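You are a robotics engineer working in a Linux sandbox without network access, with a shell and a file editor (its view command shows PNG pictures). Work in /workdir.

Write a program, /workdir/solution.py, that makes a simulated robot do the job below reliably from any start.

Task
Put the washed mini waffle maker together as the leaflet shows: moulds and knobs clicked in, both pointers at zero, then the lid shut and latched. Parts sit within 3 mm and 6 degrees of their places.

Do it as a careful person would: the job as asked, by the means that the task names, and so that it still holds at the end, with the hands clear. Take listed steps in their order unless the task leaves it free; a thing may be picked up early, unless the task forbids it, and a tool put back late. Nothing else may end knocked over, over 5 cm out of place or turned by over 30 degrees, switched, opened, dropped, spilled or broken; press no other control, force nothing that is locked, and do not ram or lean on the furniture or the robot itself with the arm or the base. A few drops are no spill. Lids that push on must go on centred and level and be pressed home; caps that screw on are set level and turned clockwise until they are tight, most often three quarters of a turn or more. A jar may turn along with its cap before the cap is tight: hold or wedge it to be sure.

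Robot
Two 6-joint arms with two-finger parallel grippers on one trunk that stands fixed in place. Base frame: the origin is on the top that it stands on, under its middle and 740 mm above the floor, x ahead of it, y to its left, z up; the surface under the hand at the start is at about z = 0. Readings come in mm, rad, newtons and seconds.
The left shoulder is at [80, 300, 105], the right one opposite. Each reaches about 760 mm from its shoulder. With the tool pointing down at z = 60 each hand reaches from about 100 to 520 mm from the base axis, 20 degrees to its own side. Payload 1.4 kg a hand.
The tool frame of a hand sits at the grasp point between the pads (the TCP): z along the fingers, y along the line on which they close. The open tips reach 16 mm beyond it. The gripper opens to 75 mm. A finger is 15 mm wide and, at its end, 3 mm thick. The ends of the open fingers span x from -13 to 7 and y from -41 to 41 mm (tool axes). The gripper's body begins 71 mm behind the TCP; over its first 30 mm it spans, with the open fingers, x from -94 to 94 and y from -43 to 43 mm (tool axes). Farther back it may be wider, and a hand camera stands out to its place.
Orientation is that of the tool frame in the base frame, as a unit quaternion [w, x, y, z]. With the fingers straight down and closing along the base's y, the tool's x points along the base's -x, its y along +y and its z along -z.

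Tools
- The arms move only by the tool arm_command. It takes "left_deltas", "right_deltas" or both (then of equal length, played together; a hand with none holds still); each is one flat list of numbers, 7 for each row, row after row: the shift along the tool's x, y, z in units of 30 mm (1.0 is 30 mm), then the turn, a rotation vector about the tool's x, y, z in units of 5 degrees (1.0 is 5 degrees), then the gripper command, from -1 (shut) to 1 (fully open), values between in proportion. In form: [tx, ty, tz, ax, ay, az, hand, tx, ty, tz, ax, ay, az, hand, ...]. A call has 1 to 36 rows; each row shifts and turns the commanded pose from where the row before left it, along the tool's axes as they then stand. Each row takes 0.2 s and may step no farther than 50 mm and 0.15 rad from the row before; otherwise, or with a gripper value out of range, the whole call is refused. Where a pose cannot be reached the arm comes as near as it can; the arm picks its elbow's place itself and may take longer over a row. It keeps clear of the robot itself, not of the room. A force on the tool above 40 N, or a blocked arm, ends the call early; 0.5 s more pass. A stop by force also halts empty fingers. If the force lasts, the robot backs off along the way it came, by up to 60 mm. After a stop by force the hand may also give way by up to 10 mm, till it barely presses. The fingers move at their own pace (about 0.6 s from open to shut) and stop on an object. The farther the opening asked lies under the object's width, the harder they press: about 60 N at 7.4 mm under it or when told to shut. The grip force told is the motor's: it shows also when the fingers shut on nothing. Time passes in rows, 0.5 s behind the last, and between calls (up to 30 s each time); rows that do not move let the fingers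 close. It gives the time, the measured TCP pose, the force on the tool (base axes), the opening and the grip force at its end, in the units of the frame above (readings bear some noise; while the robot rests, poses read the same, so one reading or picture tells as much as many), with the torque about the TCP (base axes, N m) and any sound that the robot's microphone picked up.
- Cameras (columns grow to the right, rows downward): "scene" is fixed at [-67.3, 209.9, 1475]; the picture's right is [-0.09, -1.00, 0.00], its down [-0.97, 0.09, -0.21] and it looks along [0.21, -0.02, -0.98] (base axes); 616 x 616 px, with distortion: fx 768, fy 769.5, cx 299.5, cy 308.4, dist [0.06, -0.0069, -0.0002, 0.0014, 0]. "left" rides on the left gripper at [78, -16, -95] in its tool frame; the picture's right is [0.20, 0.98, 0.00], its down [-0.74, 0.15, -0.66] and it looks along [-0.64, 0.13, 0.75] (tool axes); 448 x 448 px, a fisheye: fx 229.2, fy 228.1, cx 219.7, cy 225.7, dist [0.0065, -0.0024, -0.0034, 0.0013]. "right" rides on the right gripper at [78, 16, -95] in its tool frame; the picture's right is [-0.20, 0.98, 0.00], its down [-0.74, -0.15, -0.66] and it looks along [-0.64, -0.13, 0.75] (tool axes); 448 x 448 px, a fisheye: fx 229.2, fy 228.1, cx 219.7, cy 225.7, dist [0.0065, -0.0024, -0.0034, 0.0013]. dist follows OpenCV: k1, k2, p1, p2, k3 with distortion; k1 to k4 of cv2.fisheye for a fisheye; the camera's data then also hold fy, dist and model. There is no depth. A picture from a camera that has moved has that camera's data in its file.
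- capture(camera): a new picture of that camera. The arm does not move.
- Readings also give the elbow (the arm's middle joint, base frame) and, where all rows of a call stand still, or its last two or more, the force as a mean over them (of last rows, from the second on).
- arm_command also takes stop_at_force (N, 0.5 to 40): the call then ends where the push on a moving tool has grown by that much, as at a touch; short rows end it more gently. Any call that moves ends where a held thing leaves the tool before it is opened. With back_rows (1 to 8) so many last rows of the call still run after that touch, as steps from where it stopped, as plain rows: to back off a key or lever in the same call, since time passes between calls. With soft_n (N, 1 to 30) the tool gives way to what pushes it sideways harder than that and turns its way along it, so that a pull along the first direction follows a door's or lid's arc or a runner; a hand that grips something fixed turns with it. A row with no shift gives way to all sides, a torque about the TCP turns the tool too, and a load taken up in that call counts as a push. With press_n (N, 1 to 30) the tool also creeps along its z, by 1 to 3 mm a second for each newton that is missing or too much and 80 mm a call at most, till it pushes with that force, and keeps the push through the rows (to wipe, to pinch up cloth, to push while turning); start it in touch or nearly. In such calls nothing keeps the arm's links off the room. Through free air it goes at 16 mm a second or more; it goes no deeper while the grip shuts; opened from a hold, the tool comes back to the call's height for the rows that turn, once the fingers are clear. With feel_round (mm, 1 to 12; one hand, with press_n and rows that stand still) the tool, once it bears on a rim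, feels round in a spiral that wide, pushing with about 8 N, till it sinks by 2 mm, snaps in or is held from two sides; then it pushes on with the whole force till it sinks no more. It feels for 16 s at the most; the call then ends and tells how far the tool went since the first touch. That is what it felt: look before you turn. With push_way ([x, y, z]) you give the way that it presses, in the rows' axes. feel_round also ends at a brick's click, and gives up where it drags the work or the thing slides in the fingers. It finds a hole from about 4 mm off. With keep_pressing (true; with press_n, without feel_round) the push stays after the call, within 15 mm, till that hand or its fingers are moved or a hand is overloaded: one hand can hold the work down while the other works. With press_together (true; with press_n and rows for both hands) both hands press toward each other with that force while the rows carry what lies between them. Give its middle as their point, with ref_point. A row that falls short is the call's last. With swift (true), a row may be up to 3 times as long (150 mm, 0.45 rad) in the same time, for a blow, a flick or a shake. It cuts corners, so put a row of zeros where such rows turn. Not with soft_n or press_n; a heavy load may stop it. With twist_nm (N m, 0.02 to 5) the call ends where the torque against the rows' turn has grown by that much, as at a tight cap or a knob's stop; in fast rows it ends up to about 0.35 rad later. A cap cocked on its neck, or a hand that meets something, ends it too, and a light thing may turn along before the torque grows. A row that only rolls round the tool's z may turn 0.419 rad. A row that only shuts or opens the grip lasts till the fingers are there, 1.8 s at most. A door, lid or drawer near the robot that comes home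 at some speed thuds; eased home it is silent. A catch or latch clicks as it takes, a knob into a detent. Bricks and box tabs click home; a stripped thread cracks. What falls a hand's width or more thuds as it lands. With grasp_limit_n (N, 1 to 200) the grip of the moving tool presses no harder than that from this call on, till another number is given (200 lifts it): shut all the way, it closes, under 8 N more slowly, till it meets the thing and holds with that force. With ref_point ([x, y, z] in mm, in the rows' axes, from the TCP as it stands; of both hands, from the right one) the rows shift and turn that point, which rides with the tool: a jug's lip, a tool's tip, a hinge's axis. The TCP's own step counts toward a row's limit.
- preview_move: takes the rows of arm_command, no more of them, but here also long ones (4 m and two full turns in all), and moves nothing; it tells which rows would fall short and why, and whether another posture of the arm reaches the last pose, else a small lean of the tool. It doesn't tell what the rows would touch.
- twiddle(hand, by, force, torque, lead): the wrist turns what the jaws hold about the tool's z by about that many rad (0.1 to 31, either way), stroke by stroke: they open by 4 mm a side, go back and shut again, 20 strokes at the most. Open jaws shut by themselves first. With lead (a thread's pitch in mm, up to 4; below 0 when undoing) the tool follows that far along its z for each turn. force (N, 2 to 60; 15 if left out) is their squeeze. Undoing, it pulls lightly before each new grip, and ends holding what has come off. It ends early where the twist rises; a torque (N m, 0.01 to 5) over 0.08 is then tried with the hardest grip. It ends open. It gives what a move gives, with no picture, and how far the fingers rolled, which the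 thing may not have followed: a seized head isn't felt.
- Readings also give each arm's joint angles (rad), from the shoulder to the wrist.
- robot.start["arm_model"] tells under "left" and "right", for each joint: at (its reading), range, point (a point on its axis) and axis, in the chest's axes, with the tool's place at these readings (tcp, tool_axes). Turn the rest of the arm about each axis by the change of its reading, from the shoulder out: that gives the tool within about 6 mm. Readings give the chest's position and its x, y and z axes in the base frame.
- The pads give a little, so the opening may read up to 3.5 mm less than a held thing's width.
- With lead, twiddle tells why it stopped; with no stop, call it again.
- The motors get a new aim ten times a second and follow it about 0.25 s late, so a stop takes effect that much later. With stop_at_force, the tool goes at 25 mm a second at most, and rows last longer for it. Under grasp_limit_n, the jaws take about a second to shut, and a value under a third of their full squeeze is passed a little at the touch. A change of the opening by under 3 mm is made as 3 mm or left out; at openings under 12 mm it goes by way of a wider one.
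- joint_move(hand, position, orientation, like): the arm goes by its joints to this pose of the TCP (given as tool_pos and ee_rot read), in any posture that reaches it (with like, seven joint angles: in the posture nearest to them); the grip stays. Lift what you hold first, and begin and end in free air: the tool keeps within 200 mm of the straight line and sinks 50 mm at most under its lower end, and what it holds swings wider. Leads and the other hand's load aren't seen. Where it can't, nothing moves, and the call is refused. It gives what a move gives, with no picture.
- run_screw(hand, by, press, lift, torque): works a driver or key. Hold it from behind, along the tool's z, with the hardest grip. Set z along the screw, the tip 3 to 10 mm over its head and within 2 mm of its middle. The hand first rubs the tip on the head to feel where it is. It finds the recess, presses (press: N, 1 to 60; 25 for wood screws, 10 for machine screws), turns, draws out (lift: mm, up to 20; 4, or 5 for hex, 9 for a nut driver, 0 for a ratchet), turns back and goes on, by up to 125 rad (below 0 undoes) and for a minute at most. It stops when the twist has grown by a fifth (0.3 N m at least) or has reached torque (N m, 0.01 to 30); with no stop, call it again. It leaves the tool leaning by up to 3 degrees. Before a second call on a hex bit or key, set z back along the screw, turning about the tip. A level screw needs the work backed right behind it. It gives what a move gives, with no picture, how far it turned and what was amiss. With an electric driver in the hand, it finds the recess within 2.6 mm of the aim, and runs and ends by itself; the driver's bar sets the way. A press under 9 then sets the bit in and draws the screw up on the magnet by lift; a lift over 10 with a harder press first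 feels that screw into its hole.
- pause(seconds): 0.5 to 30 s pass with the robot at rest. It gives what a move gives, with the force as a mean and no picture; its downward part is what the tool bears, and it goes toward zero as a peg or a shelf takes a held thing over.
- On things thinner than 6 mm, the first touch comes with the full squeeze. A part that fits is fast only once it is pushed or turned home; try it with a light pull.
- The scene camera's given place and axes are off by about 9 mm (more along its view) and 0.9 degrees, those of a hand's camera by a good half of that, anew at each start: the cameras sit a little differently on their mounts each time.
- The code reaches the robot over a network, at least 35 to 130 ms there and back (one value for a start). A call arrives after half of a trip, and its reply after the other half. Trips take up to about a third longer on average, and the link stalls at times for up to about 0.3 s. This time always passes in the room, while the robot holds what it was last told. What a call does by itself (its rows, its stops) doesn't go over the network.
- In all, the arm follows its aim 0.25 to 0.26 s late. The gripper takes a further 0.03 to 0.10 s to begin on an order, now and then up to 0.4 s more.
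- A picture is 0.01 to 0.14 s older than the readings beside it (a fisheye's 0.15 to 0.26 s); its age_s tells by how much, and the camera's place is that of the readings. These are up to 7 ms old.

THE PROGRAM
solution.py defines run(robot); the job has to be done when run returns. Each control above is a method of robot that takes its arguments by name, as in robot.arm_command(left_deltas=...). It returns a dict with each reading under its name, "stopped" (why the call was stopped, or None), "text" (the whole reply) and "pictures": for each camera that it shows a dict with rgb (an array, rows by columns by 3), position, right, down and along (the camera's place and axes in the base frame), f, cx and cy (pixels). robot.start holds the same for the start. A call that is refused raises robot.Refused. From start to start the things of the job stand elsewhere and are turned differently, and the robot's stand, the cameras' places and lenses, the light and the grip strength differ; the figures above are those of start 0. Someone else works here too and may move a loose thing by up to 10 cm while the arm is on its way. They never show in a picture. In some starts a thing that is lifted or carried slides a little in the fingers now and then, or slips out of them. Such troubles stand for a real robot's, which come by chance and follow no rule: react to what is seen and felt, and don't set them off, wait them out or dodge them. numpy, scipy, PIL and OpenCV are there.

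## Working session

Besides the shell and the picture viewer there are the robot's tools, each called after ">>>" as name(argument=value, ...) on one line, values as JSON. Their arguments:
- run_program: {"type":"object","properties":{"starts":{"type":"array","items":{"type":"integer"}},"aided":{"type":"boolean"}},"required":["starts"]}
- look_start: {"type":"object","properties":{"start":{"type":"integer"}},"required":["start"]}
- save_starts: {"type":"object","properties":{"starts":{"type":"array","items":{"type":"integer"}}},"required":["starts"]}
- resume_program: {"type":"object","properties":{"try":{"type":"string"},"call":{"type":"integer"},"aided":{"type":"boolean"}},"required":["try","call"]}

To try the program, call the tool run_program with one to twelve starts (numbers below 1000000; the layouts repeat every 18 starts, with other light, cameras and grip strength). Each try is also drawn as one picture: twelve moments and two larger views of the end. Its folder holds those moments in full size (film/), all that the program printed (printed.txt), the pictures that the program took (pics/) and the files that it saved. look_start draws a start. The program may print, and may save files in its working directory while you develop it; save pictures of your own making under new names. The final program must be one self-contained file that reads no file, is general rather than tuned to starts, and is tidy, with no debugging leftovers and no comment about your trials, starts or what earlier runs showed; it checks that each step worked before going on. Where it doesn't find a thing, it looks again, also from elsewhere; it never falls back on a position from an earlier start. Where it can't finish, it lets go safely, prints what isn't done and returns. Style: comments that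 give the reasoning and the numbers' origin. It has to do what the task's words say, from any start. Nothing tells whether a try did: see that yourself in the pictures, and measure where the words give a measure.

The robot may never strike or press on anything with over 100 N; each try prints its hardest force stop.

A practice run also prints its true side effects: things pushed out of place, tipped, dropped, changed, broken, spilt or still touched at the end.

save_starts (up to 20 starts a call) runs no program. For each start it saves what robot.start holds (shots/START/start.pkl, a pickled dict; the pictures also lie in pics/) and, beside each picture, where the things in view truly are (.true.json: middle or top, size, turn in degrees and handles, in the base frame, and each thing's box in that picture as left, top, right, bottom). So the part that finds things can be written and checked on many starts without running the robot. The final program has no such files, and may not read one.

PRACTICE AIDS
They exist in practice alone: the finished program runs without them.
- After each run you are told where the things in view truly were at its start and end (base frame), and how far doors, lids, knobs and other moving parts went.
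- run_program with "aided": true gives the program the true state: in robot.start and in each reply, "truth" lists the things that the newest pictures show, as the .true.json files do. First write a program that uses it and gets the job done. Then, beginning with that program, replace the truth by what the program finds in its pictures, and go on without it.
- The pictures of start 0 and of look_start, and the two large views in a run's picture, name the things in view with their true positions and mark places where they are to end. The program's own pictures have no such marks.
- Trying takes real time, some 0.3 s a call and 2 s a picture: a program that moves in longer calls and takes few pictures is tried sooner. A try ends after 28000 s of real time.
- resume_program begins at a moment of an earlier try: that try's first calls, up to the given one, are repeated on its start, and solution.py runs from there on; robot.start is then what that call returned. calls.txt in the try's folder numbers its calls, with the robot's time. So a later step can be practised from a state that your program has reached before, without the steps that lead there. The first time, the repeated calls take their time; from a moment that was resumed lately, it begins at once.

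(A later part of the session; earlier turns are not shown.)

```bash
cd /workdir && cat src/70_plan.py src/85_lid.py
```

```text
# --------------------------------------------------------------------------- planning

SEAT_Z = 37.0               # a seated part's underside
TIP = shift(2, 0, 16)       # the middle of the fingertips' ends, in the tool's axes
# The leaflet's steps 2 to 6. Far seats come first, so that parts don't hide them from the camera.
SEATS = ([(MOULD, shift(35 * x, 35 * y, SEAT_Z)) for x, y in CORNERS] +
         [(MOULD, LID_SEATS @ shift(35 * x, 35 * y, SEAT_Z)) for x, y in CORNERS] +
         [(TROUGH, shift(84 * x, 0, SEAT_Z)) for x in (1, -1)] +
         [(CUP, shift(84 * x, 57.8 * y, SEAT_Z)) for y in (-1, 1) for x in (-y, y)] +
         [(HEAT, shift(-130, 46.6, SEAT_Z + 1)), (TIMER, shift(-130, -46.6, SEAT_Z + 1))])
PITCHES = (5, 10, 0, 15, -5, 20, -10, 24, -15, 28, -20)
HOVER = 15.0                # height of the last look before a descent
ROOMY = 5.0                 # more clearance than this is worth nothing


def grasp(heading, pitch):
    """The tool's pose in a part's frame. The fingertips stay 6 mm over the underside, since
    the seats' rims come up to 4."""
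    tips = 6 + 5 * abs(np.sin(np.radians(pitch)))
    return tool_down((0, 0, tips), heading, pitch) @ inv(TIP)


def posture_cost(arm, pose, opening, solids, leeway=0.0):
    """How cramped it is to settle over a pose and go down to it; inf if that can't be done, or only
    with less than this leeway at the shoulder."""
    q = arm.joints(pose, 0.1)
    least = -1 if q is None else clearance(arm, q, opening, solids)
    if least <= 0:
        return np.inf
    back = arm.above(q, HOVER) + BACK_OFF + APPROACH * DEAD_BAND
    least, near = min(least, clearance(arm, back, opening, solids) + 3), min(arm.leeway(q), arm.leeway(back))
    if least <= 0 or near < leeway:
        return np.inf
    return 4 * max(ROOMY - least, 0) + 4 * max(25 - near, 0) + 3 * abs(q[5]) + 40 * max(0.2 - arm.kin.room(q), 0)


class Plan:
    """A way to take a part to its seat: the grasp, and the part's poses at both ends. A part that
    looks the same after a turn may be turned so at either end."""

    def __init__(self, cost=np.inf, grip=None, width=0.0, turn=0.0, goal=None):
        self.cost, self.grip, self.width, self.turn, self.goal = cost, grip, width, turn, goal


def grasps(kind):
    """The ways to hold a part: cost, grasp, and the part's width between the pads."""
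    # A mould takes a hard push, under which a slanting hand would slide off forward.
    for pitch in (pitch for pitch in PITCHES if kind is not MOULD or pitch <= 20):
        for heading in {180: (0, 90), 360: range(0, 360, 10)}.get(kind.period, (0,)):
            # The camera looks down by 49 degrees less the pitch; a flat view measures badly.
            yield abs(pitch - 5) * 0.4 + max(pitch - 20, 0), grasp(heading, pitch), 2 * kind.half[int(heading != 90)]


def best_turn(arm, kind, pose, grip, opening, solids):
    """The least posture cost among the turns that leave a part looking the same, and that turn."""
    return min((posture_cost(arm, pose @ spin(z=turn) @ grip, opening, solids, 12), turn)
               for turn in range(0, 360, kind.period or 15))


def plan_move(arm, room, part, seat, instead_of=None):
    kind, solids, best = part.kind, room.solids(without=instead_of), Plan()
    for cost, grip, width in () if room.overhangs(part) else grasps(kind):
        if cost < best.cost:
            take, turn = best_turn(arm, kind, part.pose, grip, min(width + 12, 75), solids)
            if cost + take < best.cost:
                put, goal = best_turn(arm, kind, room.maker @ seat, grip, width + 8, solids)
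                if cost + take + put < best.cost:
                    best = Plan(cost + take + put, grip, width, turn, seat @ spin(z=goal))
    return best


def cramped(arm, room, kind, seat):
    """Whether the wall leaves no grasp that sets a part into this seat with a good view of it."""
    solids = np.vstack([TABLE, room.standing()])
    return not any(best_turn(arm, kind, room.maker @ seat, grip, width + 8, solids)[0] < np.inf
                   for cost, grip, width in grasps(kind) if cost < 7)


def polar(arm, place):
    """Distance and direction of a place from the arm's foot."""
    x, y = place[:2] - arm.foot
    return np.hypot(x, y), np.degrees(np.arctan2(y, x))


def viewpoints(arm, room, place, count):
    """Up to so many joint angles from which the camera sees a place well, past the open fingers,
    each from another side; best first."""
    solids, (radius, azimuth) = room.solids(), polar(arm, place)
    aim = carry(flat(*arm.foot, azimuth), (max(radius, 165), 0, 0))     # the hand can't come nearer to its foot
    blockers, rolls = room.standing(), []
    for short, swing, pitch in itertools.product((0, 50, 100, 160), (0, -35, 35, -70, 70, -100, 100), (5, 20, -15)):
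        pose = flat(*aim[:2], azimuth + swing, place[2]) @ tool_down((-short - 10, 0, 70 + short / 3), 0, pitch)
        q = arm.joints(pose)
        if (q is not None and all(abs(q[5] - roll) > 0.8 for roll in rolls) and
                min(clearance(arm, at, 75, solids) for at in (q, q + BACK_OFF)) > 8 and arm.leeway(q) > 25 and
                not hidden(blockers, carry(pose, arm.mount[:3, 3]), place[None] + [0, 0, 20])[0]):
            yield q
            rolls.append(q[5])
            if len(rolls) == count:
                return


def holds(arm, room, part):
    """The best ways to get hold of a part that no grasp suits: the tool's pose, the opening, and the
    part's pose once the pads have squared it. Since the part needn't fit a seat, the hand may lean far."""
    kind, azimuth, options = part.kind, polar(arm, part.pose[:3, 3])[1], []
    if kind is MOULD:       # the shut fingertips go into its hollow
        for (x, y), lean, roll in itertools.product([(0, 0)] + CORNERS, range(-36, 55, 6), (0, 45, -45, 90, -90)):
            pose = tool_down(carry(part.pose, (10 * x, 10 * y, 10)), azimuth, lean) @ spin(z=roll) @ inv(TIP)
            options.append((abs(lean) + 15 * abs(x), pose, 0, part.pose))
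    else:                   # a trough may be pinched near an end and askew: the pads are 24 mm wide
        spots = ([(0, heading, 0) for heading in range(0, 360, 15)] if kind.round else
                 itertools.product((0, 22, -22), (90, 270), range(-40, 41, 8)))
        for (y, heading, askew), pitch, tilt in itertools.product(spots, range(-36, 43, 6), (0, 10, -10)):
            opening = 2 * kind.half[0] / np.cos(np.radians(askew)) + 24 * abs(np.tan(np.radians(askew))) + 12
            higher = max(opening / 2 * abs(np.sin(np.radians(tilt))) - 3, 0)      # for the lower finger's sake
            spot = part.pose @ shift(0, y) @ spin(z=askew)
            pose = spot @ shift(z=higher) @ spin(z=heading) @ spin(x=tilt) @ grasp(0, pitch)
            options.append((abs(pitch) + abs(askew) / 2 + 2 * abs(tilt) + abs(y) / 3, pose, opening, spot @ shift(0, -y)))
    solids, good = room.solids(without=part), []
    for cost, pose, opening, squared in sorted(options, key=lambda option: option[0]):
        if len(good) > 25 and cost > good[0][0]:
            break
        cost += posture_cost(arm, pose, opening, solids)
        good = sorted(good + [(cost, pose, opening, squared)] * int(cost < np.inf), key=lambda hold: hold[0])
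    return [hold[1:] for hold in good[:25]]


def plan_drag(arm, room, part, good):
    """The shortest way to slide a part to where good(part) holds: the tool's pose at the start,
    the opening and the shift; or None."""
    others, things, ways = room.solids(without=part), room.things(without=part), holds(arm, room, part)
    radius, azimuth = polar(arm, part.pose[:3, 3])
    rim = part.outline() + [0, 0, part.kind.height / 2]
    now = min(distances(things, rim).min(), 4) - 0.5
    for length, swing in itertools.product(range(40, 241, 25), sorted(range(-165, 181, 15), key=abs)):
        heading = np.radians(azimuth + swing + 180 * (radius > 300))
        way = length * np.array([np.cos(heading), np.sin(heading), 0])
        shares = np.linspace(0, 1, length // 15 + 1)[1:]
        x, y, _ = part.pose[:3, 3] + way
        if (not 160 < polar(arm, np.array([x, y]))[0] < 500 or y < room.rightmost - 10 or
                distances(things, rim + way).min() < 12 or
                min(distances(things, rim + way * share).min() for share in shares) < now):
            continue
        for pose, opening, squared in ways:
            if all(posture_cost(arm, shift(*way * share) @ pose, opening, others) < np.inf for share in shares):
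                if good(Part(part.kind, shift(*way) @ squared)):
                    return pose, opening, way
                break
    return None


def plan_lift(arm, room, part, good):
    """A way to pinch a part and set it down again, with the same lean of the hand, where good(part)
    holds: the tool's pose at the start, the opening, the squared part's pose and the tool's at the end; or None."""
    others, things = room.solids(without=part), room.things(without=part)
    here = flat(*part.pose[:2, 3], polar(arm, part.pose[:3, 3])[1])
    spots = list(itertools.product((0, 30, -30, 60, -60), (300, 350, 250, 400, 200), (-25, -10, -40, 5, -55, 20)))
    for (pose, opening, squared), (swing, radius, azimuth) in itertools.product(holds(arm, room, part)[:3], spots):
        moved_by = flat(*arm.foot, azimuth) @ flat(radius, 0, swing) @ inv(here)
        there = Part(part.kind, moved_by @ squared)
        if (there.pose[1, 3] > room.rightmost - 10 and distances(things, there.outline() + [0, 0, 5]).min() > 20 and
                posture_cost(arm, moved_by @ pose, opening, others) < 30 and good(there)):
            return pose, opening, squared, moved_by @ pose
    return None


def handle_grasp(angle, pitch, skew=0.0):
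    """The tool's pose in the maker's frame when it pinches the sides of the lid's handle, which
    swivels between the pads as the lid rises by angle."""
    return hinged(angle) @ shift(0, -285, 26) @ spin(z=-skew) @ tool_down((0, 0, 0), 90, pitch + angle) @ shift(1, 0, -6)


def plan_lid(arm, room):
    """Angle, pitch and skew of handle_grasp along the lid's way, as far as the hand has room.
    High up the wrist can't point straight down, so the pads have to stand askew on the handle;
    the pitches are chosen, by dynamic programming, to keep that skew small."""
    ways = {4: (0.0, [])}
    for angle in np.r_[0:169:6, 172, 175, 177, 179, 180]:
        solids, longer = np.array(room.fixed + room.maker_solids(angle)[:-2]), {}
        for pitch in range(-28, 45, 2 if angle > 160 else 4):
            options = [(cost + (pitch - before) ** 2, way) for before, (cost, way) in ways.items() if abs(pitch - before) <= 8]
            for skew in range(0, 27, 2) if options else ():
                q = arm.joints(room.maker @ handle_grasp(angle, pitch, skew), 0.04)
                if q is not None:
                    if clearance(arm, q, 42, solids) > (-5 if angle > 160 else 2):
                        longer[pitch] = (min(options)[0] + skew ** 2, min(options)[1] + [(angle, pitch, skew)])
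                    break
        if not longer:
            break
        ways = longer
    way = np.array(min(ways.values())[1], float).reshape(-1, 3)
    if not len(way):
        raise Trouble("the fingers have no room at the lid's handle")
    way[1:, 2] = gaussian_filter1d(maximum_filter1d(way[:, 2], 3), 1.0)[1:]
    return way


def flap_grasp(angle, heading, pitch):
    """The tool's pose in the maker's frame when its tips pinch the sides of the latch's flap."""
    return tool_down(carry(LATCH @ spin(y=angle), (-25, 0, 2)), heading, pitch) @ shift(-2, 0, -10)


def flap_push(angle, heading, tilt):
    """The tool's pose when the side of the shut fingers, 10 mm above their ends, lies against the
    flap's outer corner."""
    turn = spin(y=-tilt) @ tool_down((0, 0, 0), heading) @ shift(-2, 0, -6)
    section = carry(turn, [(x, y, 6) for x in (-13, 7) for y in (-4.5, 4.5)])
    return shift(*carry(LATCH @ spin(y=angle), (-30.5, 0, -1.5)) - [section[:, 0].max(), 0, 0]) @ turn


def first_clear(arm, room, pose_of, angles, choices, opening):
    """The first of the choices with which the arm has room at all these angles of the flap."""
    solids = np.array([TABLE] + room.fixed + room.maker_solids()[:-1] +
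                      [part.solid(room.maker) for part in room.seated[-2:]])
    for choice in choices:
        path = [arm.joints(room.maker @ pose_of(angle, *choice)) for angle in angles]
        if all(q is not None and clearance(arm, q, opening, solids) > -1.5 and arm.leeway(q) > 20 for q in path):
            return choice
    raise Trouble("the hand has no room at the latch")

    # ---- the lid and the latch

    def pinch(self, grip, width, play, force):
        """Take hold of the maker with the tool at this pose in its frame."""
        arm, room = self.arm, self.room
        arm.opening = width + play
        self.go(arm.above(self.reach(room.maker @ grip), 35), 3)
        for _ in range(3):
            before = room.maker
            q = self.reach(self.locate(arm.look()) @ grip)
            if gap(before @ grip, room.maker @ grip) < 10:
                break
            self.go(arm.above(q, 35), 3)
        arm.settle(arm.above(q, 25), 1)
        if arm.descend(q)["stopped"]:
            raise Trouble("the fingers met something at the maker")
        arm.grip(0, 6, grasp_limit_n=force)
        note("pinch", arm.width, to_six(inv(room.maker @ grip) @ arm.pose) * [1, 1, 1, 57, 57, 57])
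        if not -4 < arm.width - width < 9:      # pads that stand askew read wider
            raise Trouble("the fingers closed to %.1f mm on the maker, not to %d" % (arm.width, width))

    def locate(self, view):
        """The maker's pose from a close view; if it isn't where it was, it is searched for."""
        room = self.room
        maker = self.sight_knobs(view) if room.lid else self.sight_maker(view)
        if maker is None and room.lid:
            raise Trouble("the knobs of the shut maker are not where they were")
        if maker is None:
            maker = room.maker = self.find_maker(view)
        return maker

    def sight_knobs(self, view):
        """The maker's pose from its two knobs, which the shut lid doesn't hide, or None."""
        room = self.room
        knobs = [part for part in room.seated if part.kind.period == 360]
        span = gap(knobs[0].pose, knobs[1].pose)

        def sights(pose):
            marks = np.vstack([moved(knob.pose, part_sight(view, view.camera, knob.kind, pose @ knob.pose)[2])
                               for knob in knobs])
            return [(view, view.camera, marks)]

        spots = [pose[:3, 3] for kind, pose, _ in candidates(view, knobs[0].pose[2, 3]) if kind is TIMER]
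        guesses = [flat(*(a + b)[:2] / 2, np.degrees(np.arctan2(b[0] - a[0], a[1] - b[1]))) @ shift(-knobs[0].pose[0, 3])
                   for a, b in itertools.permutations(spots, 2) if a[1] > b[1] and abs(np.linalg.norm(a - b) - span) < 6]
        fit = max((Fit(sights, guess, (6, 6, 1.5, 0.3, 0.3, 4), (6, 4, 3, 2, 2)) for guess in guesses + [room.maker]),
                  key=lambda fit: fit.count)
        note("  knobs", fit.share, fit.count, len(guesses), to_six(inv(room.maker) @ fit.pose) * [1, 1, 1, 57, 57, 57])
        if fit.share < 0.5 or fit.count < 35:
            return None
        room.maker = flat(*fit.pose[:2, 3], yaw_of(fit.pose))
        return fit.pose

    def make_room(self):
        """Draw the maker from the wall by its handle, and square it to the wall, till the hand has room."""
        arm, room = self.arm, self.room
        for _ in range(2):
            if min(WALL_ROOM - (room.wall - room.maker[1, 3]), MOST_PULL - self.pulled) < 5:
                return
            self.pinch(handle_grasp(*plan_lid(arm, room)[0]), 42, 18, 2 * LID_GRIP)
            start, before = arm.pose, room.maker
            # The wrist gives way by some 6 mm before the maker follows.
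            length = min(WALL_ROOM - (room.wall - before[1, 3]), MOST_PULL - self.pulled) + 6
            goals = [shift(y=-length) @ before @ spin(z=-max(yaw_of(before), 0)) @ handle_grasp(0, 4, skew)
                     for skew in range(0, 27, 2)]
            goal = next((goal for goal in goals if arm.joints(goal, 0.04) is not None), goals[-1])
            for trail in arm.follow(arm.line(start, goal, 6.0), 5, 45):
                note("  pull", trail, arm.pose[:3, 3] - start[:3, 3], arm.force)
                # The maker trails its handle like a cart, so the way across turns it.
                x, y = carry(inv(before), [start[:3, 3], arm.pose[:3, 3]]).T[:2]
                room.maker = before @ flat(0, y[1] - y[0], np.degrees((x[0] - x[1]) / y[0]))
            self.let_go(60)
            arm.rise(35)
            self.locate(arm.look())
            self.pulled += before[1, 3] - room.maker[1, 3]

    def swing_lid(self):
        arm, room = self.arm, self.room
        way = plan_lid(arm, room)
        if way[-1, 0] < 150:
            raise Trouble("the hand has no room to shut the lid")
        self.pinch(handle_grasp(*way[0]), 42, 18, LID_GRIP)
        note("lid to", way[-1], way[:, 1].min(), way[:, 1].max(), way[:, 2].max())
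        # Pads that stand askew twist the handle, so they squeeze less there.
        for trail in arm.follow([self.reach(room.maker @ handle_grasp(*step), -0.03) for step in way[1:]], 10,
                                force=np.interp(way[1:, 2], (0, 5), (LID_GRIP, 10))):
            x, y, z = carry(inv(room.maker @ HINGE) @ arm.pose, (-1, 0, 6))
            note("  lid", trail, "a", (np.degrees(np.arctan2(z, -y)) + 97.4) % 360 - 90, "r", np.hypot(y, z) - 194.9, "x", x, arm.force, arm.width)
            room.lid = 180.0 * (y > 0)      # where it falls if it gets away
            if arm.width < 30:
                raise Trouble("the handle slipped from the fingers")
        if way[-1, 0] > 174:
            arm.press(3)
        self.let_go(60)
        arm.rise(35)

    def look_at_front(self):
        """Find the maker by its knobs, and see whether the lid hides the base's seats."""
        arm, room = self.arm, self.room
        arm.opening = 75
        for place, heading in (((-140, 10, 130), 80), ((-150, -20, 150), 45), ((-180, -30, 170), 20)):
            view = self.look_from(carry(room.maker, place), yaw_of(room.maker) + heading, 10)
            if view and self.sight_knobs(view) is not None:
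                room.lid = 180.0 if self.sight_maker(view) is None else 0.0
                return
        raise Trouble("the maker's knobs are not to be seen")

    def lift_flap(self):
        """Raise the latch's flap by its sides, till the fingers would meet the lid."""
        arm, room = self.arm, self.room
        # Near its own foot the arm has no room for the camera behind the fingers, unless it turns aside.
        choice = first_clear(arm, room, flap_grasp, (0, 55), itertools.product((0, -8, -16, -24, -30), (25, 32, 18)), 42)
        note("flap", choice)
        self.pinch(flap_grasp(self.flap, *choice), 30, 12, 30)
        angles = np.arange(56, self.flap, -8)[::-1]
        for trail in arm.follow([self.reach(room.maker @ flap_grasp(angle, *choice)) for angle in angles], 4, 55):
            x, y, z = carry(inv(room.maker @ LATCH) @ arm.pose, (2, 0, 10))
            note("  flap", trail, "a", np.degrees(np.arctan2(z, -x)) - 4.6, "r", np.hypot(x, z) - 25.1, "y", y, arm.force, arm.width)
            if arm.width < 24:
                raise Trouble("the latch's flap slipped from the fingers")
            self.flap = max(np.degrees(np.arctan2(z, -x)) - 5, 0)
        self.let_go(44)
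        arm.rise(30)

    def push_flap(self):
        """Push the flap upright with the side of the shut fingers. Its catch resists over the last
        8 degrees, so the fingers aim beyond upright and the push grows till it clicks."""
        arm, room = self.arm, self.room
        choice = first_clear(arm, room, flap_push, (40, 90), itertools.product((90, -90, -70, 70, -50, 50), (14, 22)), 0)
        first = shift(-7) @ flap_push(40, *choice)
        arm.opening = 0
        self.go(arm.above(self.reach(room.maker @ first), 35), 3)
        q = self.reach(self.locate(arm.look()) @ first)
        arm.settle(arm.above(q, 25), 1.5)
        arm.descend(q)
        poses = [flap_push(angle, *choice) for angle in range(40, 90, 8)] + [shift(8) @ flap_push(90, *choice)] * 9
        clicks = arm.clicks
        for trail in arm.follow([self.reach(room.maker @ pose) for pose in poses], 3, 95):
            note("  push", trail, carry(inv(room.maker) @ arm.pose @ inv(flap_push(90, *choice)), (-118, 0, 77)), np.degrees(np.arcsin((inv(room.maker) @ arm.pose)[0, 2])), arm.force)
            if self.latched or np.linalg.norm(arm.force) > 33:      # the robot stops at 40 N
                break
            self.latched = arm.clicks > clicks                      # one more push takes it right home
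        self.latched = arm.clicks > clicks
        self.flap = 80.0 if self.latched or np.linalg.norm(arm.force) > 10 else 0.0     # else it wasn't in the way
        self.let_go(0)
        arm.slide(room.maker[:3, 0] * -20, 3)
        arm.rise(30)
        if not self.latched:
            raise Trouble("the latch did not click")

    def close(self):
        """Shut the lid and latch it; each round begins with what the last look has shown."""
        room, troubled = self.room, False
        for _ in range(7):
            try:
                if troubled:
                    self.recover()
                    self.look_at_front()
                troubled = False
                if not room.lid:
                    self.make_room()
                    self.swing_lid()
                    self.look_at_front()
                elif self.flap < 35:
                    self.lift_flap()
                else:
                    self.push_flap()
                    return
            except Trouble as trouble:
                print("Trying again:", trouble)
                note("TROUBLE", trouble)
                troubled = True
        raise Trouble("the lid could not be shut and latched")

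    # ---- the end

    def withdraw(self):
        """Let go of anything held, and take the hand away from the maker."""
        self.recover()
        self.arm.opening = 75
        self.go(self.reach(tool_down((*(self.arm.foot + [250, -130]), 150), -25, 15)))

    def undone(self):
        missing = [kind.name for kind, _ in self.empty_seats()]
        return (["%s (%d) not seated" % (name, missing.count(name)) for name in dict.fromkeys(missing)] +
                ["lid not shut"] * (not self.room.lid) + ["lid not latched"] * (not self.latched))


def run(robot):
    job = Job(robot)
    for steps in ((job.explore, job.assemble, job.close), (job.withdraw,)):
        try:
            for step in steps:
                step()
        except Trouble as trouble:
            print("Stopped:", trouble)
    print("Not done: " + ", ".join(job.undone()) if job.undone() else "Done: all parts seated, lid shut and latched.")
```

```bash
cd /workdir && cat dev/h.py dev/w.py dev/x1.py dev/t70.py dev/t74.py dev/build.py dev/ed.py
```

```text
"""dev harness: records pictures, notes and resumable states"""
import sys,pickle,time,traceback,inspect; sys.path.insert(0,'/workdir')
import core
from core import *
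np.set_printoptions(precision=1,suppress=True,linewidth=200)
def getkind(n): return {k.name:k for k in (MOULD,TROUGH,CUP,HEAT,TIMER)}[n]
Kind.__reduce__=lambda s:(getkind,(s.name,))
SEEN=set()
class Count:
    def __init__(s,r,n=0): s.r=r; s.n=n; s.start=r.start; s.Refused=r.Refused; s.truth=None
    def __getattr__(s,k):
        f=getattr(s.r,k)
        def g(**a):
            s.n+=1; out=f(**a)
            if out.get('truth'): s.truth=out['truth']
            if k=='capture': s.pic=out['pictures'][a['camera']]
            if out.get('stopped'): note('  STOP',out['stopped'][:120])
            h=[l for l in out['text'].split('\n') if 'heard' in l and 'snap' not in l]
            if h: note('  SOUND',h)
            odd=[l for l in out['text'].split('\n') if l and ':' not in l[:26] and l[:20] not in SEEN]
            for l in odd: SEEN.add(l[:20]); note('  TEXT',k,l[:200])
            return out
        return g
LOG=[]; NOTES=open('notes.txt','w'); J=None
def fmt(w): return '%.2f'%w if isinstance(w,(float,np.floating)) else ('('+' '.join(map(fmt,w))+')' if isinstance(w,tuple) else str(w))
def note(*w): print(J.arm.robot.n if J else 0,'p%d'%(len(LOG)-1),*map(fmt,w),file=NOTES,flush=True)
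core.note=note
def state(j):
    r=j.arm.robot; j.arm.robot=None; rep=j.arm.reply; j.arm.reply={k:v for k,v in rep.items() if k!='pictures'}
    try: return pickle.dumps(j)
    finally: j.arm.robot=r
_look=Arm.look
def look(s):
    v=_look(s); LOG.append((inspect.stack()[1].function+'<'+inspect.stack()[2].function,s.robot.pic,state(J),s.robot.truth)); return v
Arm.look=look
def mark(j,tag):
    open('s%d.pkl'%j.arm.robot.n,'wb').write(state(j)); note('STATE',tag,'t',j.arm.reply.get('t'))
def start(robot,resume=None):
    global J
    if resume:
        J=pickle.load(open('/workdir/runs/%s/s%d.pkl'%resume,'rb')); J.arm.robot=Count(robot,resume[1])
    else: J=Job(Count(robot))
    return J
def session(robot,body,resume=None):
    j=start(robot,resume); t0=time.time()
    try: body(j)
    except Exception: print(traceback.format_exc()[-700:])
    pickle.dump(LOG,open('log.pkl','wb')); print('real %.0f cpu %.0f pics %d'%(time.time()-t0,time.process_time(),len(LOG)))
_inst=Job.install
def inst(j,k,s): _inst(j,k,s); mark(j,k.name)
Job.install=inst
def whole(j):
    try:
        if j.room.maker is None: j.explore(); mark(j,'x')
        if not j.room.lid: j.assemble(); mark(j,'all')
        j.close(); mark(j,'closed')
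        T=tool_down((0,0,0),82,50); c=carry(T,j.arm.mount[:3,3]); T=shift(*(np.array([-122,-85,125])-c))@T
        q=j.arm.joints(j.room.maker@T)
        if q is not None and clearance(j.arm,q,75,j.room.solids())>0: j.arm.opening=75; j.go(q); j.arm.look()
    except Trouble as t: print('Stopped:',t)
    j.withdraw(); print('undone',j.undone())
"""offline access to harness logs"""
import sys,os; sys.path.insert(0,'/workdir/dev'); os.environ.setdefault('OMP_NUM_THREADS','1')
_d=os.getcwd(); os.chdir('/tmp'); import h; os.chdir(_d)
from u import *
import core
core.note=lambda *w: print(*map(h.fmt,w))
class Run:
    def __init__(s,name): s.L=pickle.load(open(f'/workdir/runs/{name}/log.pkl','rb')); s.name=name
    def __len__(s): return len(s.L)
    def __getitem__(s,i):
        tag,pic,st,tr=s.L[i]; j=pickle.loads(st); v=View(j.arm,pic); v.tag=tag; v.truth=tr; v.job=j; return v
def sheet(run,ix,cols=4,size=340,half=None):
    R=Run(run) if isinstance(run,str) else run; ims=[]
    for i in ix:
        v=R[i]; im=cv2.resize(draw(v,k=1),(size,size)) if half is None else crop(v,v.arm.mount,np.array([0,0,25.]),half,size)
        cv2.putText(im,'%d %s'%(i,v.tag),(3,14),0,.45,(0,255,255)); ims.append(im)
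    save('/workdir/v/a.png',ims,cols)
if __name__=='__main__':
    sheet(sys.argv[1],[int(a) for a in sys.argv[5:]],int(sys.argv[2]),int(sys.argv[3]),int(sys.argv[4]) or None)
from h import *
_put=Job.put; N=[0]
def tr(j,kind,goal,tag):
    v=j.arm.look(); T=j.arm.robot.truth or []
    T=T['things'] if isinstance(T,dict) else T
    c=(j.room.maker@goal)[:2,3]; P=[t for t in T if t['name']==kind.name and t['centre'][2]>30]
    if not P: return note('  TRUE',tag,'none')
    t=min(P,key=lambda t:np.hypot(*(np.array(t['centre'][:2])-c))); note('  TRUE',tag,t['centre'],t['tilt'],t['foot_top_z'])
def put(j,plan):
    arm,kind=j.arm,j.held.kind
    if kind.clicks: return _put(j,plan)
    N[0]+=1; var=(N[0]+int(arm.kin.rest[0]*1e3)+int(j.room.wall))%2
    if var: arm.grip(0,4,grasp_limit_n=40)
    q,maker=j.line_up(plan.goal); arm.descend(q)
    off=lambda: to_six(inv(maker@plan.goal)@arm.pose@j.held.pose)*[1,1,1,57,57,57]
    note('  down V%d'%var,off(),arm.width); tr(j,kind,plan.goal,'down')
    if var:
        arm.press(12); note('  press',off()); tr(j,kind,plan.goal,'press'); arm.press(3)
    arm.grip(plan.width+8); j.held=None; tr(j,kind,plan.goal,'open')
    arm.rise(25); tr(j,kind,plan.goal,'up')
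Job.put=put
def body(j):
    Job.sits=lambda s,v,parts,f=Job.sits: (f(s,v,parts),parts)[1]
    try:
        j.explore()
        for k,s in SEATS[8:]:
            try: j.install(k,s)
            except Trouble as t: note('GAVE UP',t)
        j.close(); print('closed')
    except Trouble as t: print('Stopped:',t)
    j.withdraw()
from w import *
import re
core.note=lambda *a:None
def cases():
    out=[]
    for s in (54,60,65,69):
        run='038_start%d'%s; R=Run(run)
        for l in open(f'/workdir/runs/{run}/notes.txt'):
            w=l.split(None,2); t=w[2]
            m=re.match(r'(drip trough|corner cup) \[(.*?)\]',t)
            if m: kind=CUP if m[1][0]=='c' else TROUGH; seat=shift(*map(float,m[2].split()),SEAT_Z)
            if re.match(r'\s*TRUE (open|up)',t):
                n=re.findall(r'-?\d+\.?\d*',t); out.append((s,int(w[1][1:]),R[int(w[1][1:])],kind,seat,float(n[3])>5,t.split()[1]))
    for s,idx in ((60,((69,84,0,1),(70,84,0,1),(79,-84,0,0),(84,84,-57.8,1),(85,84,-57.8,1),(94,-84,-57.8,0),(99,-84,57.8,0))),(65,((73,84,0,1),(78,-84,0,1),(83,84,-57.8,1),(84,84,-57.8,1),(89,-84,-57.8,0),(90,-84,-57.8,0),(91,-84,-57.8,0))),(68,((65,84,0,1),)),(69,((82,84,0,0),)),(54,((64,84,0,0),(65,84,0,0)))):
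        R=Run('037_start%d'%s)
        for i,x,y,b in idx: out.append((s+100,i,R[i],CUP if y else TROUGH,shift(x,y,SEAT_Z),bool(b),'up'))
    return out
if __name__=='__main__':
    C=[c for c in cases() if c[6]=='open' and c[3] is CUP]; C.sort(key=lambda c:-c[5]); ims=[]
    for s,i,v,kind,seat,b,tag in C:
        M=v.job.sight_maker(v); M=v.job.room.maker if M is None else M; P=M@seat; im=crop(v,v.camera,P[:3,3]+[0,0,9],36,216)
        cv2.putText(im,'%d %d %s'%(s,i,'TILT' if b else ''),(3,14),0,.45,(0,255,255)); ims.append(im)
    save('/workdir/v/a.png',ims,8)
from t70 import *
import multiprocessing as mp
D=[]
for s,i,v,kind,seat,b,tag in cases():
    if (s,i) in((54,65),(54,66)): continue
    M=v.job.sight_maker(v); D.append((s,i,v,kind,M@seat@shift(.3,0,.1),b,tag))
def lies(kind):
    L=[np.eye(4)]
    for h in range(0,360,30 if kind is CUP else 90):
        half=kind.half[int(h%180==90)]
        for e in (1.2,2.2,3.2): L.append(spin(z=h)@shift(e,0,2)@spin(y=-np.degrees(4.3/(2*half-e)))@spin(z=-h))
        for e in (4,5.5,7): L.append(spin(z=h)@shift(e,0,4)@spin(z=-h))
    return np.array(L)
def work(par):
    px,W,C,bl,jit=par; out=[]
    for s,i,v,kind,P,b,tag in D:
        ring=circle(12.4,16,1,0,48) if kind is CUP else rectangle(10.4,33.4,15,1,0,2,2)
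        ring=ring[v.shows(v.camera,carry(P,ring[:,:3]))]
        light=np.log(v.gray+10); light=cv2.GaussianBlur(light,(0,0),bl) if bl else light
        loc=inv(P)@v.camera; p0=v.project(loc,ring[:,:3]); t=v.project(loc,ring[:,:3]+ring[:,3:6]*.1)-p0; n=t[:,::-1]*[-1,1]; n/=np.linalg.norm(n,axis=1,keepdims=True)
        n*=np.sign(((v.project(loc,ring[:,:3]+ring[:,6:9]*.1)-p0)*n).sum(1))[:,None]
        L=lies(kind); pix=v.project(loc,np.einsum('hij,mj->hmi',L[:,:3,:3],ring[:,:3])+L[:,None,:3,3])
        sc=[]
        for dx in np.linspace(-jit,jit,5):
            for dy in np.linspace(-jit,jit,5):
                a,m,o=(v.sample(light,pix+[dx,dy]+k*px*n,cv2.INTER_LINEAR) for k in(-1,0,1))
                sc.append((np.tanh((m-a)/C)+W*np.tanh((m-o)/C)).mean(1)/(1+W))
        sc=np.max(sc,0); out.append((sc[0],sc[1:].max(),b,kind is CUP))
    o=np.array(out,float); d=o[:,0]-o[:,1]; s=np.sort(d[o[:,2]==0]); t=np.sort(d[o[:,2]==1])[::-1]
    return '%s seated %s med %.2f minscore %.2f | tilted %s med %.2f  d\' %.2f'%(par,s[:3].round(2).tolist(),np.median(s),o[o[:,2]==0,0].min(),t[:3].round(2).tolist(),np.median(t),(s.mean()-t.mean())/np.hypot(s.std(),t.std()))
if __name__=='__main__':
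    P=[(2,1,.1,.5,1),(1.5,1,.1,0,1),(1.5,1,.1,0,.6),(1.5,.5,.15,.4,.8),(1.5,1,.2,0,.8),(1.2,1,.1,0,.8),(1.5,1,.1,0,1.4)]
    for o in mp.Pool(2).map(work,P): print(o)
import glob,sys
s=''.join(open(f).read() for f in sorted(glob.glob('/workdir/src/*.py'))).rstrip()+'\n'
open('/workdir/core.py','w').write(s)
if len(sys.argv)>1: open('/workdir/solution.py','w').write(s)
def sub(f,*pairs):
    p='/workdir/src/'+f+('' if f.endswith('.py') else '.py'); s=open(p).read()
    for a,b in zip(pairs[::2],pairs[1::2]):
        assert s.count(a)==1,(s.count(a),a); s=s.replace(a,b)
    open(p,'w').write(s)
def between(f,a,b,new):
    p='/workdir/src/'+f+('' if f.endswith('.py') else '.py'); s=open(p).read(); i=s.index(a); k=s.index(b,i) if b else len(s); open(p,'w').write(s[:i]+new+s[k:])
```

```bash
cd /workdir && for s in 69 65 54 60; do echo == $s; grep -E "push|flap|TROUBLE|SOUND|pinch" runs/038_start$s/notes.txt | awk '{print substr($0,1,130)}' | tail -n $([ $s = 69 ] && echo 200 || echo 26) | head -n 62; done; ls runs/038_start69 runs/038_start69/film
```

```text
== 69
386 p99   flap 5.10 a 4.33 r 0.29 y 0.14 [ 0.3  2.2 -5.5] 29.90
387 p99   flap 4.99 a 4.55 r 0.20 y 0.03 [-0.4  4.  -6.7] 29.90
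388 p99   flap 6.49 a 8.94 r 0.09 y 0.01 [-0.3  3.2 -9.4] 29.90
389 p99   flap 4.77 a 12.89 r 0.29 y 0.21 [  0.7   3.5 -11.2] 29.90
390 p99   flap 2.50 a 18.90 r 0.56 y -1.01 [ 0.3  4.1 -8.7] 29.90
391 p99   flap 2.44 a 28.08 r 1.06 y -1.32 [-1.  -0.3 -8.7] 29.90
392 p99   flap 2.40 a 37.43 r 1.60 y -1.32 [-2.8 -0.1 -9.3] 29.90
393 p99   flap 2.79 a 46.03 r 2.20 y -1.42 [-4.3 -2.2 -9.1] 29.90
394 p99   flap 3.68 a 49.21 r 2.19 y -1.01 [-4.4 -2.8 -8.4] 29.60
405 p100   push 6.62 [-142.5   -2.4   58.7] 13.13 [-2.4 -2.6 -1.4]
406 p100   push 2.93 [-140.4   -0.1   62. ] 13.62 [-2.4 -1.2 -1.5]
407 p100   push 3.94 [-140.    -0.5   64.6] 13.59 [-2.1  0.2 -3. ]
408 p100   push 3.07 [-139.9   -0.6   65.6] 13.49 [-0.9 -0.4 -2.9]
409 p100   push 1.30 [-138.8   -0.3   67. ] 13.69 [-1.  -0.1 -2.8]
410 p100   push 0.87 [-135.6   -0.3   71.2] 13.90 [-3.7 -0.4 -3.5]
411 p100   push 1.46 [-132.2   -0.5   74.2] 14.18 [-3.5 -1.5 -2.9]
412 p100   push 1.63 [-127.1   -0.    76.7] 14.25 [-4.2 -1.7 -2.6]
413 p100   push 2.29 [-122.6    0.3   78.5] 14.23 [-5.7 -2.2 -0.6]
414 p100   push 1.23 [-119.2    1.1   77.6] 13.85 [-5.6 -2.2 -1.3]
415 p100   push 8.15 [-118.3    1.3   77.3] 11.97 [-6.3 -3.1  1.7]
416 p100   push 7.69 [-117.9    1.4   77.2] 10.95 [-7.9 -2.   3. ]
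417 p100   push 7.19 [-117.5    1.5   77.3] 9.88 [-10.2  -2.9   4.1]
418 p100   push 6.85 [-117.2    1.2   77.4] 9.73 [-7.9  0.7  0.9]
419 p100   push 6.42 [-116.8    1.2   77.2] 9.22 [-10.   -1.1   2.8]
420 p100   push 6.08 [-116.5    1.1   77.1] 8.35 [-10.    0.4   3.1]
421 p100   push 5.63 [-116.1    1.2   77.1] 7.43 [-10.8   1.3   3.6]
422 p100   push 5.36 [-115.8    1.2   77.1] 6.88 [-11.6   0.4   4.2]
423 p100   push 5.16 [-115.6    1.2   77. ] 6.26 [-11.    1.4   5.1]
424 p100   push 4.96 [-115.5    1.1   76.9] 5.45 [-10.9   0.8   5.8]
425 p100   push 4.85 [-115.4    1.1   76.9] 5.35 [-11.6   2.9   6.5]
426 p100   push 4.75 [-115.3    1.1   76.8] 5.25 [-11.2  -0.1   6.3]
427 p100   push 4.54 [-115.3    1.    76.5] 4.64 [-11.6   1.4   6.7]
428 p100   push 4.41 [-115.2    1.    76.4] 4.44 [-11.9   1.5   8.1]
429 p100   push 4.26 [-115.     1.    76.4] 3.93 [-11.8   1.9   7.9]
430 p100   push 4.13 [-114.9    0.9   76.4] 3.68 [-12.4   2.9   8.9]
431 p100   push 4.03 [-114.8    0.9   76.3] 3.63 [-13.    1.2   8.6]
432 p100   push 4.00 [-114.8    0.8   76.3] 3.63 [-11.5   2.3   9.7]
433 p100   push 4.03 [-114.7    1.    76.5] 3.07 [-13.8   1.1  10.4]
434 p100   push 3.95 [-114.6    1.    76.5] 3.07 [-12.6   1.7   9.8]
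435 p100   push 3.93 [-114.6    1.    76.5] 3.02 [-11.6   2.5  10. ]
436 p100   push 3.91 [-114.6    0.9   76.4] 2.57 [-11.9   1.9  10.7]
437 p100   push 3.80 [-114.5    0.9   76.4] 2.42 [-10.8   2.6  10.7]
438 p100   push 3.70 [-114.4    0.9   76.4] 2.37 [-11.8   3.7  12. ]
439 p100   push 3.66 [-114.5    0.9   76.3] 2.17 [-11.2   3.4  12.3]
440 p100   push 3.63 [-114.5    0.8   76.3] 2.17 [-10.8   3.2  12.5]
441 p100   push 3.66 [-114.5    0.9   76.3] 2.17 [-11.3   3.7  12.5]
448 p100 TROUBLE the latch did not click
458 p102   push 6.62 [-143.1   -2.6   59. ] 13.08 [-4.2 -1.8 -2.5]
459 p102   push 3.21 [-140.6   -0.7   61.7] 13.57 [-2.1 -2.2 -1.1]
460 p102   push 2.03 [-139.5    0.9   63.7] 13.86 [-2.3 -1.2 -1.7]
461 p102   push 3.31 [-139.6   -0.8   65.3] 13.60 [-2.2  1.5 -2.6]
462 p102   push 3.24 [-140.    -1.1   65.7] 13.52 [-0.8  0.2 -1.7]
463 p102   push 1.32 [-139.1   -0.4   67.3] 13.65 [-0.7 -0.2 -3.7]
464 p102   push 1.14 [-135.5    0.5   71.8] 14.01 [-2.5 -1.  -2.5]
465 p102   push 2.70 [-131.     0.1   76. ] 14.49 [-4.3 -2.  -2.8]
466 p102   push 1.54 [-127.1    0.2   76.6] 14.45 [-4.1 -2.  -2.2]
467 p102   push 2.42 [-123.8   -1.2   74.2] 13.92 [-4.1 -1.8 -2.1]
468 p102   push 1.72 [-120.7   -0.1   76.2] 13.80 [-6.  -1.4 -1.6]
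469 p102   push 9.22 [-119.5    0.    76.3] 12.13 [-8.3 -1.9 -0.2]
470 p102   push 8.58 [-119.     0.2   76.2] 10.67 [-9.  -1.7  0.6]
471 p102   push 8.21 [-118.7    0.3   76.2] 9.82 [-8.9 -1.5  2. ]
472 p102   push 7.75 [-118.3    0.    76.3] 9.31 [-9.  -0.6 -0.8]
== 65
392 p91   flap 3.35 a 24.49 r 0.70 y -0.65 [-1.6  1.9 -9.4] 29.80
393 p91   flap 3.36 a 33.09 r 1.23 y -0.98 [-3.1  1.2 -9.2] 29.80
394 p91   flap 2.54 a 44.08 r 1.77 y -0.76 [-4.6 -0.1 -7.6] 29.80
395 p91   flap 3.40 a 50.15 r 2.27 y -0.71 [-4.2 -1.2 -7.2] 29.80
406 p92   push 5.32 [-142.9   -3.4   61.3] 13.32 [-3.6 -2.7 -1.6]
407 p92   push 2.13 [-140.9   -0.5   62.9] 13.71 [-3.2 -3.1 -1.6]
408 p92   push 1.20 [-138.     0.5   67.1] 13.97 [-2.4 -1.1 -3.5]
409 p92   push 1.37 [-135.5    0.4   69.9] 13.98 [-2.6 -1.8 -2.9]
410 p92   push 1.16 [-132.1    0.4   72.6] 14.15 [-2.9 -2.4 -2.8]
411 p92   push 0.82 [-127.7    0.2   75.8] 14.41 [-4.4 -3.7 -2.9]
412 p92   push 1.51 [-122.3   -0.6   77.4] 14.44 [-3.6 -3.2 -2.1]
413 p92   push 1.78 [-120.5   -0.8   76.2] 14.05 [-6.  -3.3 -1.7]
414 p92   push 9.41 [-119.6   -0.4   75.9] 11.88 [-7.7 -3.7  1.5]
415 p92   push 8.84 [-119.1   -0.4   75.9] 10.75 [-8.6 -2.4  1.3]
416 p92   push 8.48 [-118.9   -0.3   75.8] 9.86 [-11.1  -2.6   1.2]
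417 p92   push 8.13 [-118.6   -0.5   75.9] 9.45 [-8.6  0.   1.6]
418 p92   push 7.86 [-118.4   -0.5   75.8] 8.89 [-11.5  -0.6   0.1]
419 p92   push 7.40 [-118.1   -0.8   75.7] 7.93 [-12.2   0.2   1.6]
420 p92   push 7.15 [-117.9   -0.7   75.7] 7.28 [-12.4  -1.4   0.8]
421 p92   push 6.92 [-117.8   -0.8   75.6] 6.47 [-13.3  -1.3   1.2]
422 p92   push 6.80 [-117.7   -0.5   75.7] 6.06 [-15.1  -1.4   1. ]
423 p92   push 6.65 [-117.7   -0.5   75.6] 5.51 [-15.5  -1.    1.2]
424 p92   push 6.43 [-117.5   -0.5   75.5] 4.86 [-15.1   0.8   0.7]
425 p92   SOUND ['heard: click']
425 p92   push 4.27 [-115.4   -0.7   75.8] 4.70 [-13.2   0.4   1.8]
426 p92   push 3.77 [-114.9   -0.7   75.7] 4.47 [-15.6  -0.9   1.4]
== 54
425 p92   flap 3.60 a 48.74 r 1.96 y -0.81 [-6.5 -1.6 -7.3] 29.70
436 p93   push 5.59 [-142.7   -2.5   60.1] 13.34 [-3.4 -2.4 -1.6]
437 p93   push 3.76 [-141.2   -1.2   61.3] 13.58 [-3.5 -1.9 -2. ]
438 p93   push 2.80 [-140.5   -0.2   62.1] 13.74 [-1.5 -0.6 -2.2]
439 p93   push 2.50 [-139.2    0.6   65.9] 13.80 [-2.5 -0.1 -3.4]
440 p93   push 2.14 [-136.5   -0.9   70.1] 13.88 [-2.4 -2.1 -4.3]
441 p93   push 2.41 [-132.5   -1.    75.1] 14.20 [-4.1 -1.8 -2.7]
442 p93   push 1.47 [-128.4   -0.8   75.7] 14.16 [-4.2 -2.9 -2.4]
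443 p93   push 1.81 [-124.3   -0.8   77.5] 13.88 [-5.6 -2.9 -1.3]
444 p93   push 1.59 [-120.3   -0.1   75.7] 13.40 [-5.1 -2.2 -2. ]
445 p93   push 8.31 [-118.4   -0.8   75.2] 11.73 [-6.9 -1.7 -1.9]
446 p93   push 7.76 [-118.    -0.8   75.5] 10.85 [-8.1 -2.6 -0.8]
447 p93   push 7.15 [-117.6   -0.9   75.4] 9.65 [-9.7 -1.8  0.5]
448 p93   push 7.07 [-117.5   -1.1   75.8] 9.54 [-7.3 -1.3 -2.7]
449 p93   push 6.71 [-117.2   -1.2   75.6] 9.19 [-9.7 -1.8 -1.8]
450 p93   push 6.61 [-117.1   -1.5   75.3] 8.56 [-10.6  -2.7  -0.9]
451 p93   push 6.43 [-116.9   -1.5   75.3] 8.21 [-11.   -2.1  -1. ]
452 p93   push 5.65 [-116.3   -1.4   75.2] 7.34 [-11.4  -1.6  -0.2]
453 p93   push 5.43 [-116.1   -1.6   75.2] 6.86 [-11.2  -1.5  -0.8]
454 p93   push 5.23 [-116.    -1.5   75.1] 6.55 [-12.   -1.8   0. ]
455 p93   push 5.13 [-116.    -1.4   75.3] 6.14 [-12.9  -1.3   1.2]
456 p93   push 5.06 [-115.9   -1.5   75.3] 6.08 [-11.8  -1.8   1.5]
457 p93   push 3.47 [-114.3   -1.5   75.2] 5.81 [-10.8  -2.    0.9]
458 p93   SOUND ['heard: click']
458 p93   push 2.64 [-113.4   -1.5   75. ] 5.45 [-12.1  -3.2   1.3]
459 p93   push 2.55 [-113.3   -1.5   75. ] 5.45 [-11.7  -3.3   1.2]
== 60
434 p104   flap 1.87 a 54.85 r 1.46 y -1.35 [-5.3 -3.8 -5.4] 29.60
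445 p105   push 3.71 [-142.2   -1.5   61.8] 13.50 [-2.7 -4.  -1. ]
446 p105   push 2.60 [-140.9    0.1   62.4] 13.74 [-3.5 -3.  -2.1]
447 p105   push 2.40 [-138.9   -0.7   66. ] 13.63 [-1.9 -1.9 -2.5]
448 p105   push 1.66 [-135.9   -1.2   70.5] 13.78 [-3.  -2.9 -2.7]
449 p105   push 1.35 [-132.    -0.7   74.1] 13.98 [-3.7 -4.5 -2.4]
450 p105   push 0.55 [-127.7   -0.3   75.4] 14.13 [-5.1 -3.7 -1. ]
451 p105   push 2.26 [-121.5    0.6   77.6] 14.35 [-3.4 -3.8 -2. ]
452 p105   push 1.85 [-120.5    1.1   76.9] 13.86 [-5.1 -4.  -1.5]
453 p105   push 9.20 [-119.4    0.3   76.7] 12.07 [-7.1 -3.8  0.6]
454 p105   push 8.27 [-118.6   -0.2   76.9] 10.85 [-8.9 -1.5  2.5]
455 p105   push 8.00 [-118.5   -0.7   76.7] 9.43 [-10.1  -3.5   2.5]
456 p105   push 8.05 [-118.5   -0.9   76.8] 9.34 [-10.2  -0.1   4.1]
457 p105   push 7.75 [-118.4   -1.2   76.7] 8.17 [-11.8  -1.8   2.8]
458 p105   push 7.42 [-118.1   -1.5   76.5] 7.19 [-12.1  -1.7   2.6]
459 p105   push 7.26 [-118.    -1.7   76.3] 6.61 [-13.5  -1.5   4.4]
460 p105   push 6.96 [-117.8   -1.9   76.4] 5.80 [-13.6  -1.4   5.4]
461 p105   push 6.64 [-117.5   -2.    76.6] 5.23 [-14.1  -0.7   4.5]
462 p105   push 6.42 [-117.3   -2.1   76.7] 4.51 [-15.2  -1.4   4.8]
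463 p105   push 6.27 [-117.2   -2.2   76.7] 4.18 [-15.2  -1.4   5.6]
464 p105   push 6.10 [-117.    -2.5   76.7] 3.62 [-15.9  -0.7   6.1]
465 p105   push 5.97 [-117.    -2.4   76.7] 3.46 [-16.   -1.4   7.2]
466 p105   push 5.90 [-116.9   -2.5   76.6] 3.38 [-16.7  -1.4   7.9]
467 p105   SOUND ['heard: click']
467 p105   push 3.62 [-114.5   -2.3   76.7] 3.28 [-15.3  -2.    7.9]
468 p105   push 3.55 [-114.5   -2.2   76.7] 2.96 [-15.6  -1.8   7.8]
runs/038_start69:
calls.txt
film
film.png
log.pkl
notes.txt
pics
printed.txt
s108.pkl
s134.pkl
s192.pkl
s239.pkl
s311.pkl
s333.pkl
s54.pkl
s83.pkl
solution.py

runs/038_start69/film:
00_0s.png
01_43s.png
02_105s.png
03_156s.png
04_218s.png
05_304s.png
06_380s.png
07_526s.png
08_731s.png
09_950s.png
10_1055s.png
11_1195s.png
```

```bash
cd /workdir && grep -E "push|TROUBLE|SOUND" runs/038_start69/notes.txt | awk '{print substr($0,1,110)}' | awk 'NR>40 && (NR%6==0 || /TROUBLE|SOUND/)' | head -40; cd dev && python w.py 038_start69 3 400 0 99 100 101 102 103 104 2>&1 | tail -3
```

```text
460 p102   push 2.03 [-139.5    0.9   63.7] 13.86 [-2.3 -1.2 -1.7]
466 p102   push 1.54 [-127.1    0.2   76.6] 14.45 [-4.1 -2.  -2.2]
472 p102   push 7.75 [-118.3    0.    76.3] 9.31 [-9.  -0.6 -0.8]
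478 p102   push 5.65 [-116.6    0.6   76. ] 4.78 [-12.4   0.5   3.9]
484 p102   push 4.77 [-116.     0.1   75.8] 2.53 [-14.2   1.4   6.5]
490 p102   push 4.22 [-115.6    0.2   75.6] 1.78 [-14.5   0.7   7.5]
502 p102 TROUBLE the latch did not click
518 p104   push 2.24 [-134.5    1.2   72.9] 14.31 [-2.4 -0.4 -2.8]
524 p104   push 8.34 [-118.6    1.2   77.5] 11.05 [-9.2 -1.8  1.9]
530 p104   push 5.66 [-116.2    1.3   77.1] 6.26 [-11.8   0.6   5.4]
536 p104   push 4.67 [-115.4    1.2   77. ] 3.67 [-14.    1.6   9.9]
542 p104   push 4.17 [-115.2    1.    76.5] 1.91 [-13.9   2.2  11.6]
548 p104   push 3.81 [-114.9    0.9   76.4] 1.39 [-13.8   2.5  12.8]
556 p104 TROUBLE the latch did not click
570 p106   push 2.99 [-138.5   -0.2   65.1] 13.63 [-1.3  1.2 -2.6]
576 p106   push 2.60 [-120.7   -1.3   75.3] 13.67 [-4.6 -0.7 -2.2]
582 p106   push 7.50 [-118.2   -0.9   75.6] 7.40 [-11.6  -0.7   0.3]
588 p106   push 5.66 [-116.9   -0.4   75.2] 3.64 [-14.1  -0.3   3.1]
594 p106   push 4.85 [-116.3   -0.5   75. ] 1.66 [-14.5   0.4   3.9]
600 p106   push 4.41 [-116.    -0.5   74.8] 0.84 [-14.5   0.1   5.6]
603 p106   SOUND ['heard: click']
609 p106 TROUBLE the latch did not click
621 p108   push 4.08 [-141.5   -1.1   60.9] 13.35 [-4.1 -2.1 -2.2]
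627 p108   push 1.09 [-128.    -0.6   74.5] 14.06 [-3.3 -2.5 -2.3]
633 p108   push 5.46 [-115.6   -1.4   76.6] 11.14 [-6.8 -1.8  0.4]
639 p108   push 4.19 [-114.8   -0.9   76.2] 8.11 [-11.2  -2.4   3.7]
645 p108   push 3.78 [-114.6   -0.5   76. ] 6.29 [-12.   -2.6   5.7]
651 p108   push 3.30 [-114.3   -0.5   76. ] 5.14 [-11.9  -0.5   6.6]
663 p108 TROUBLE the latch did not click
```

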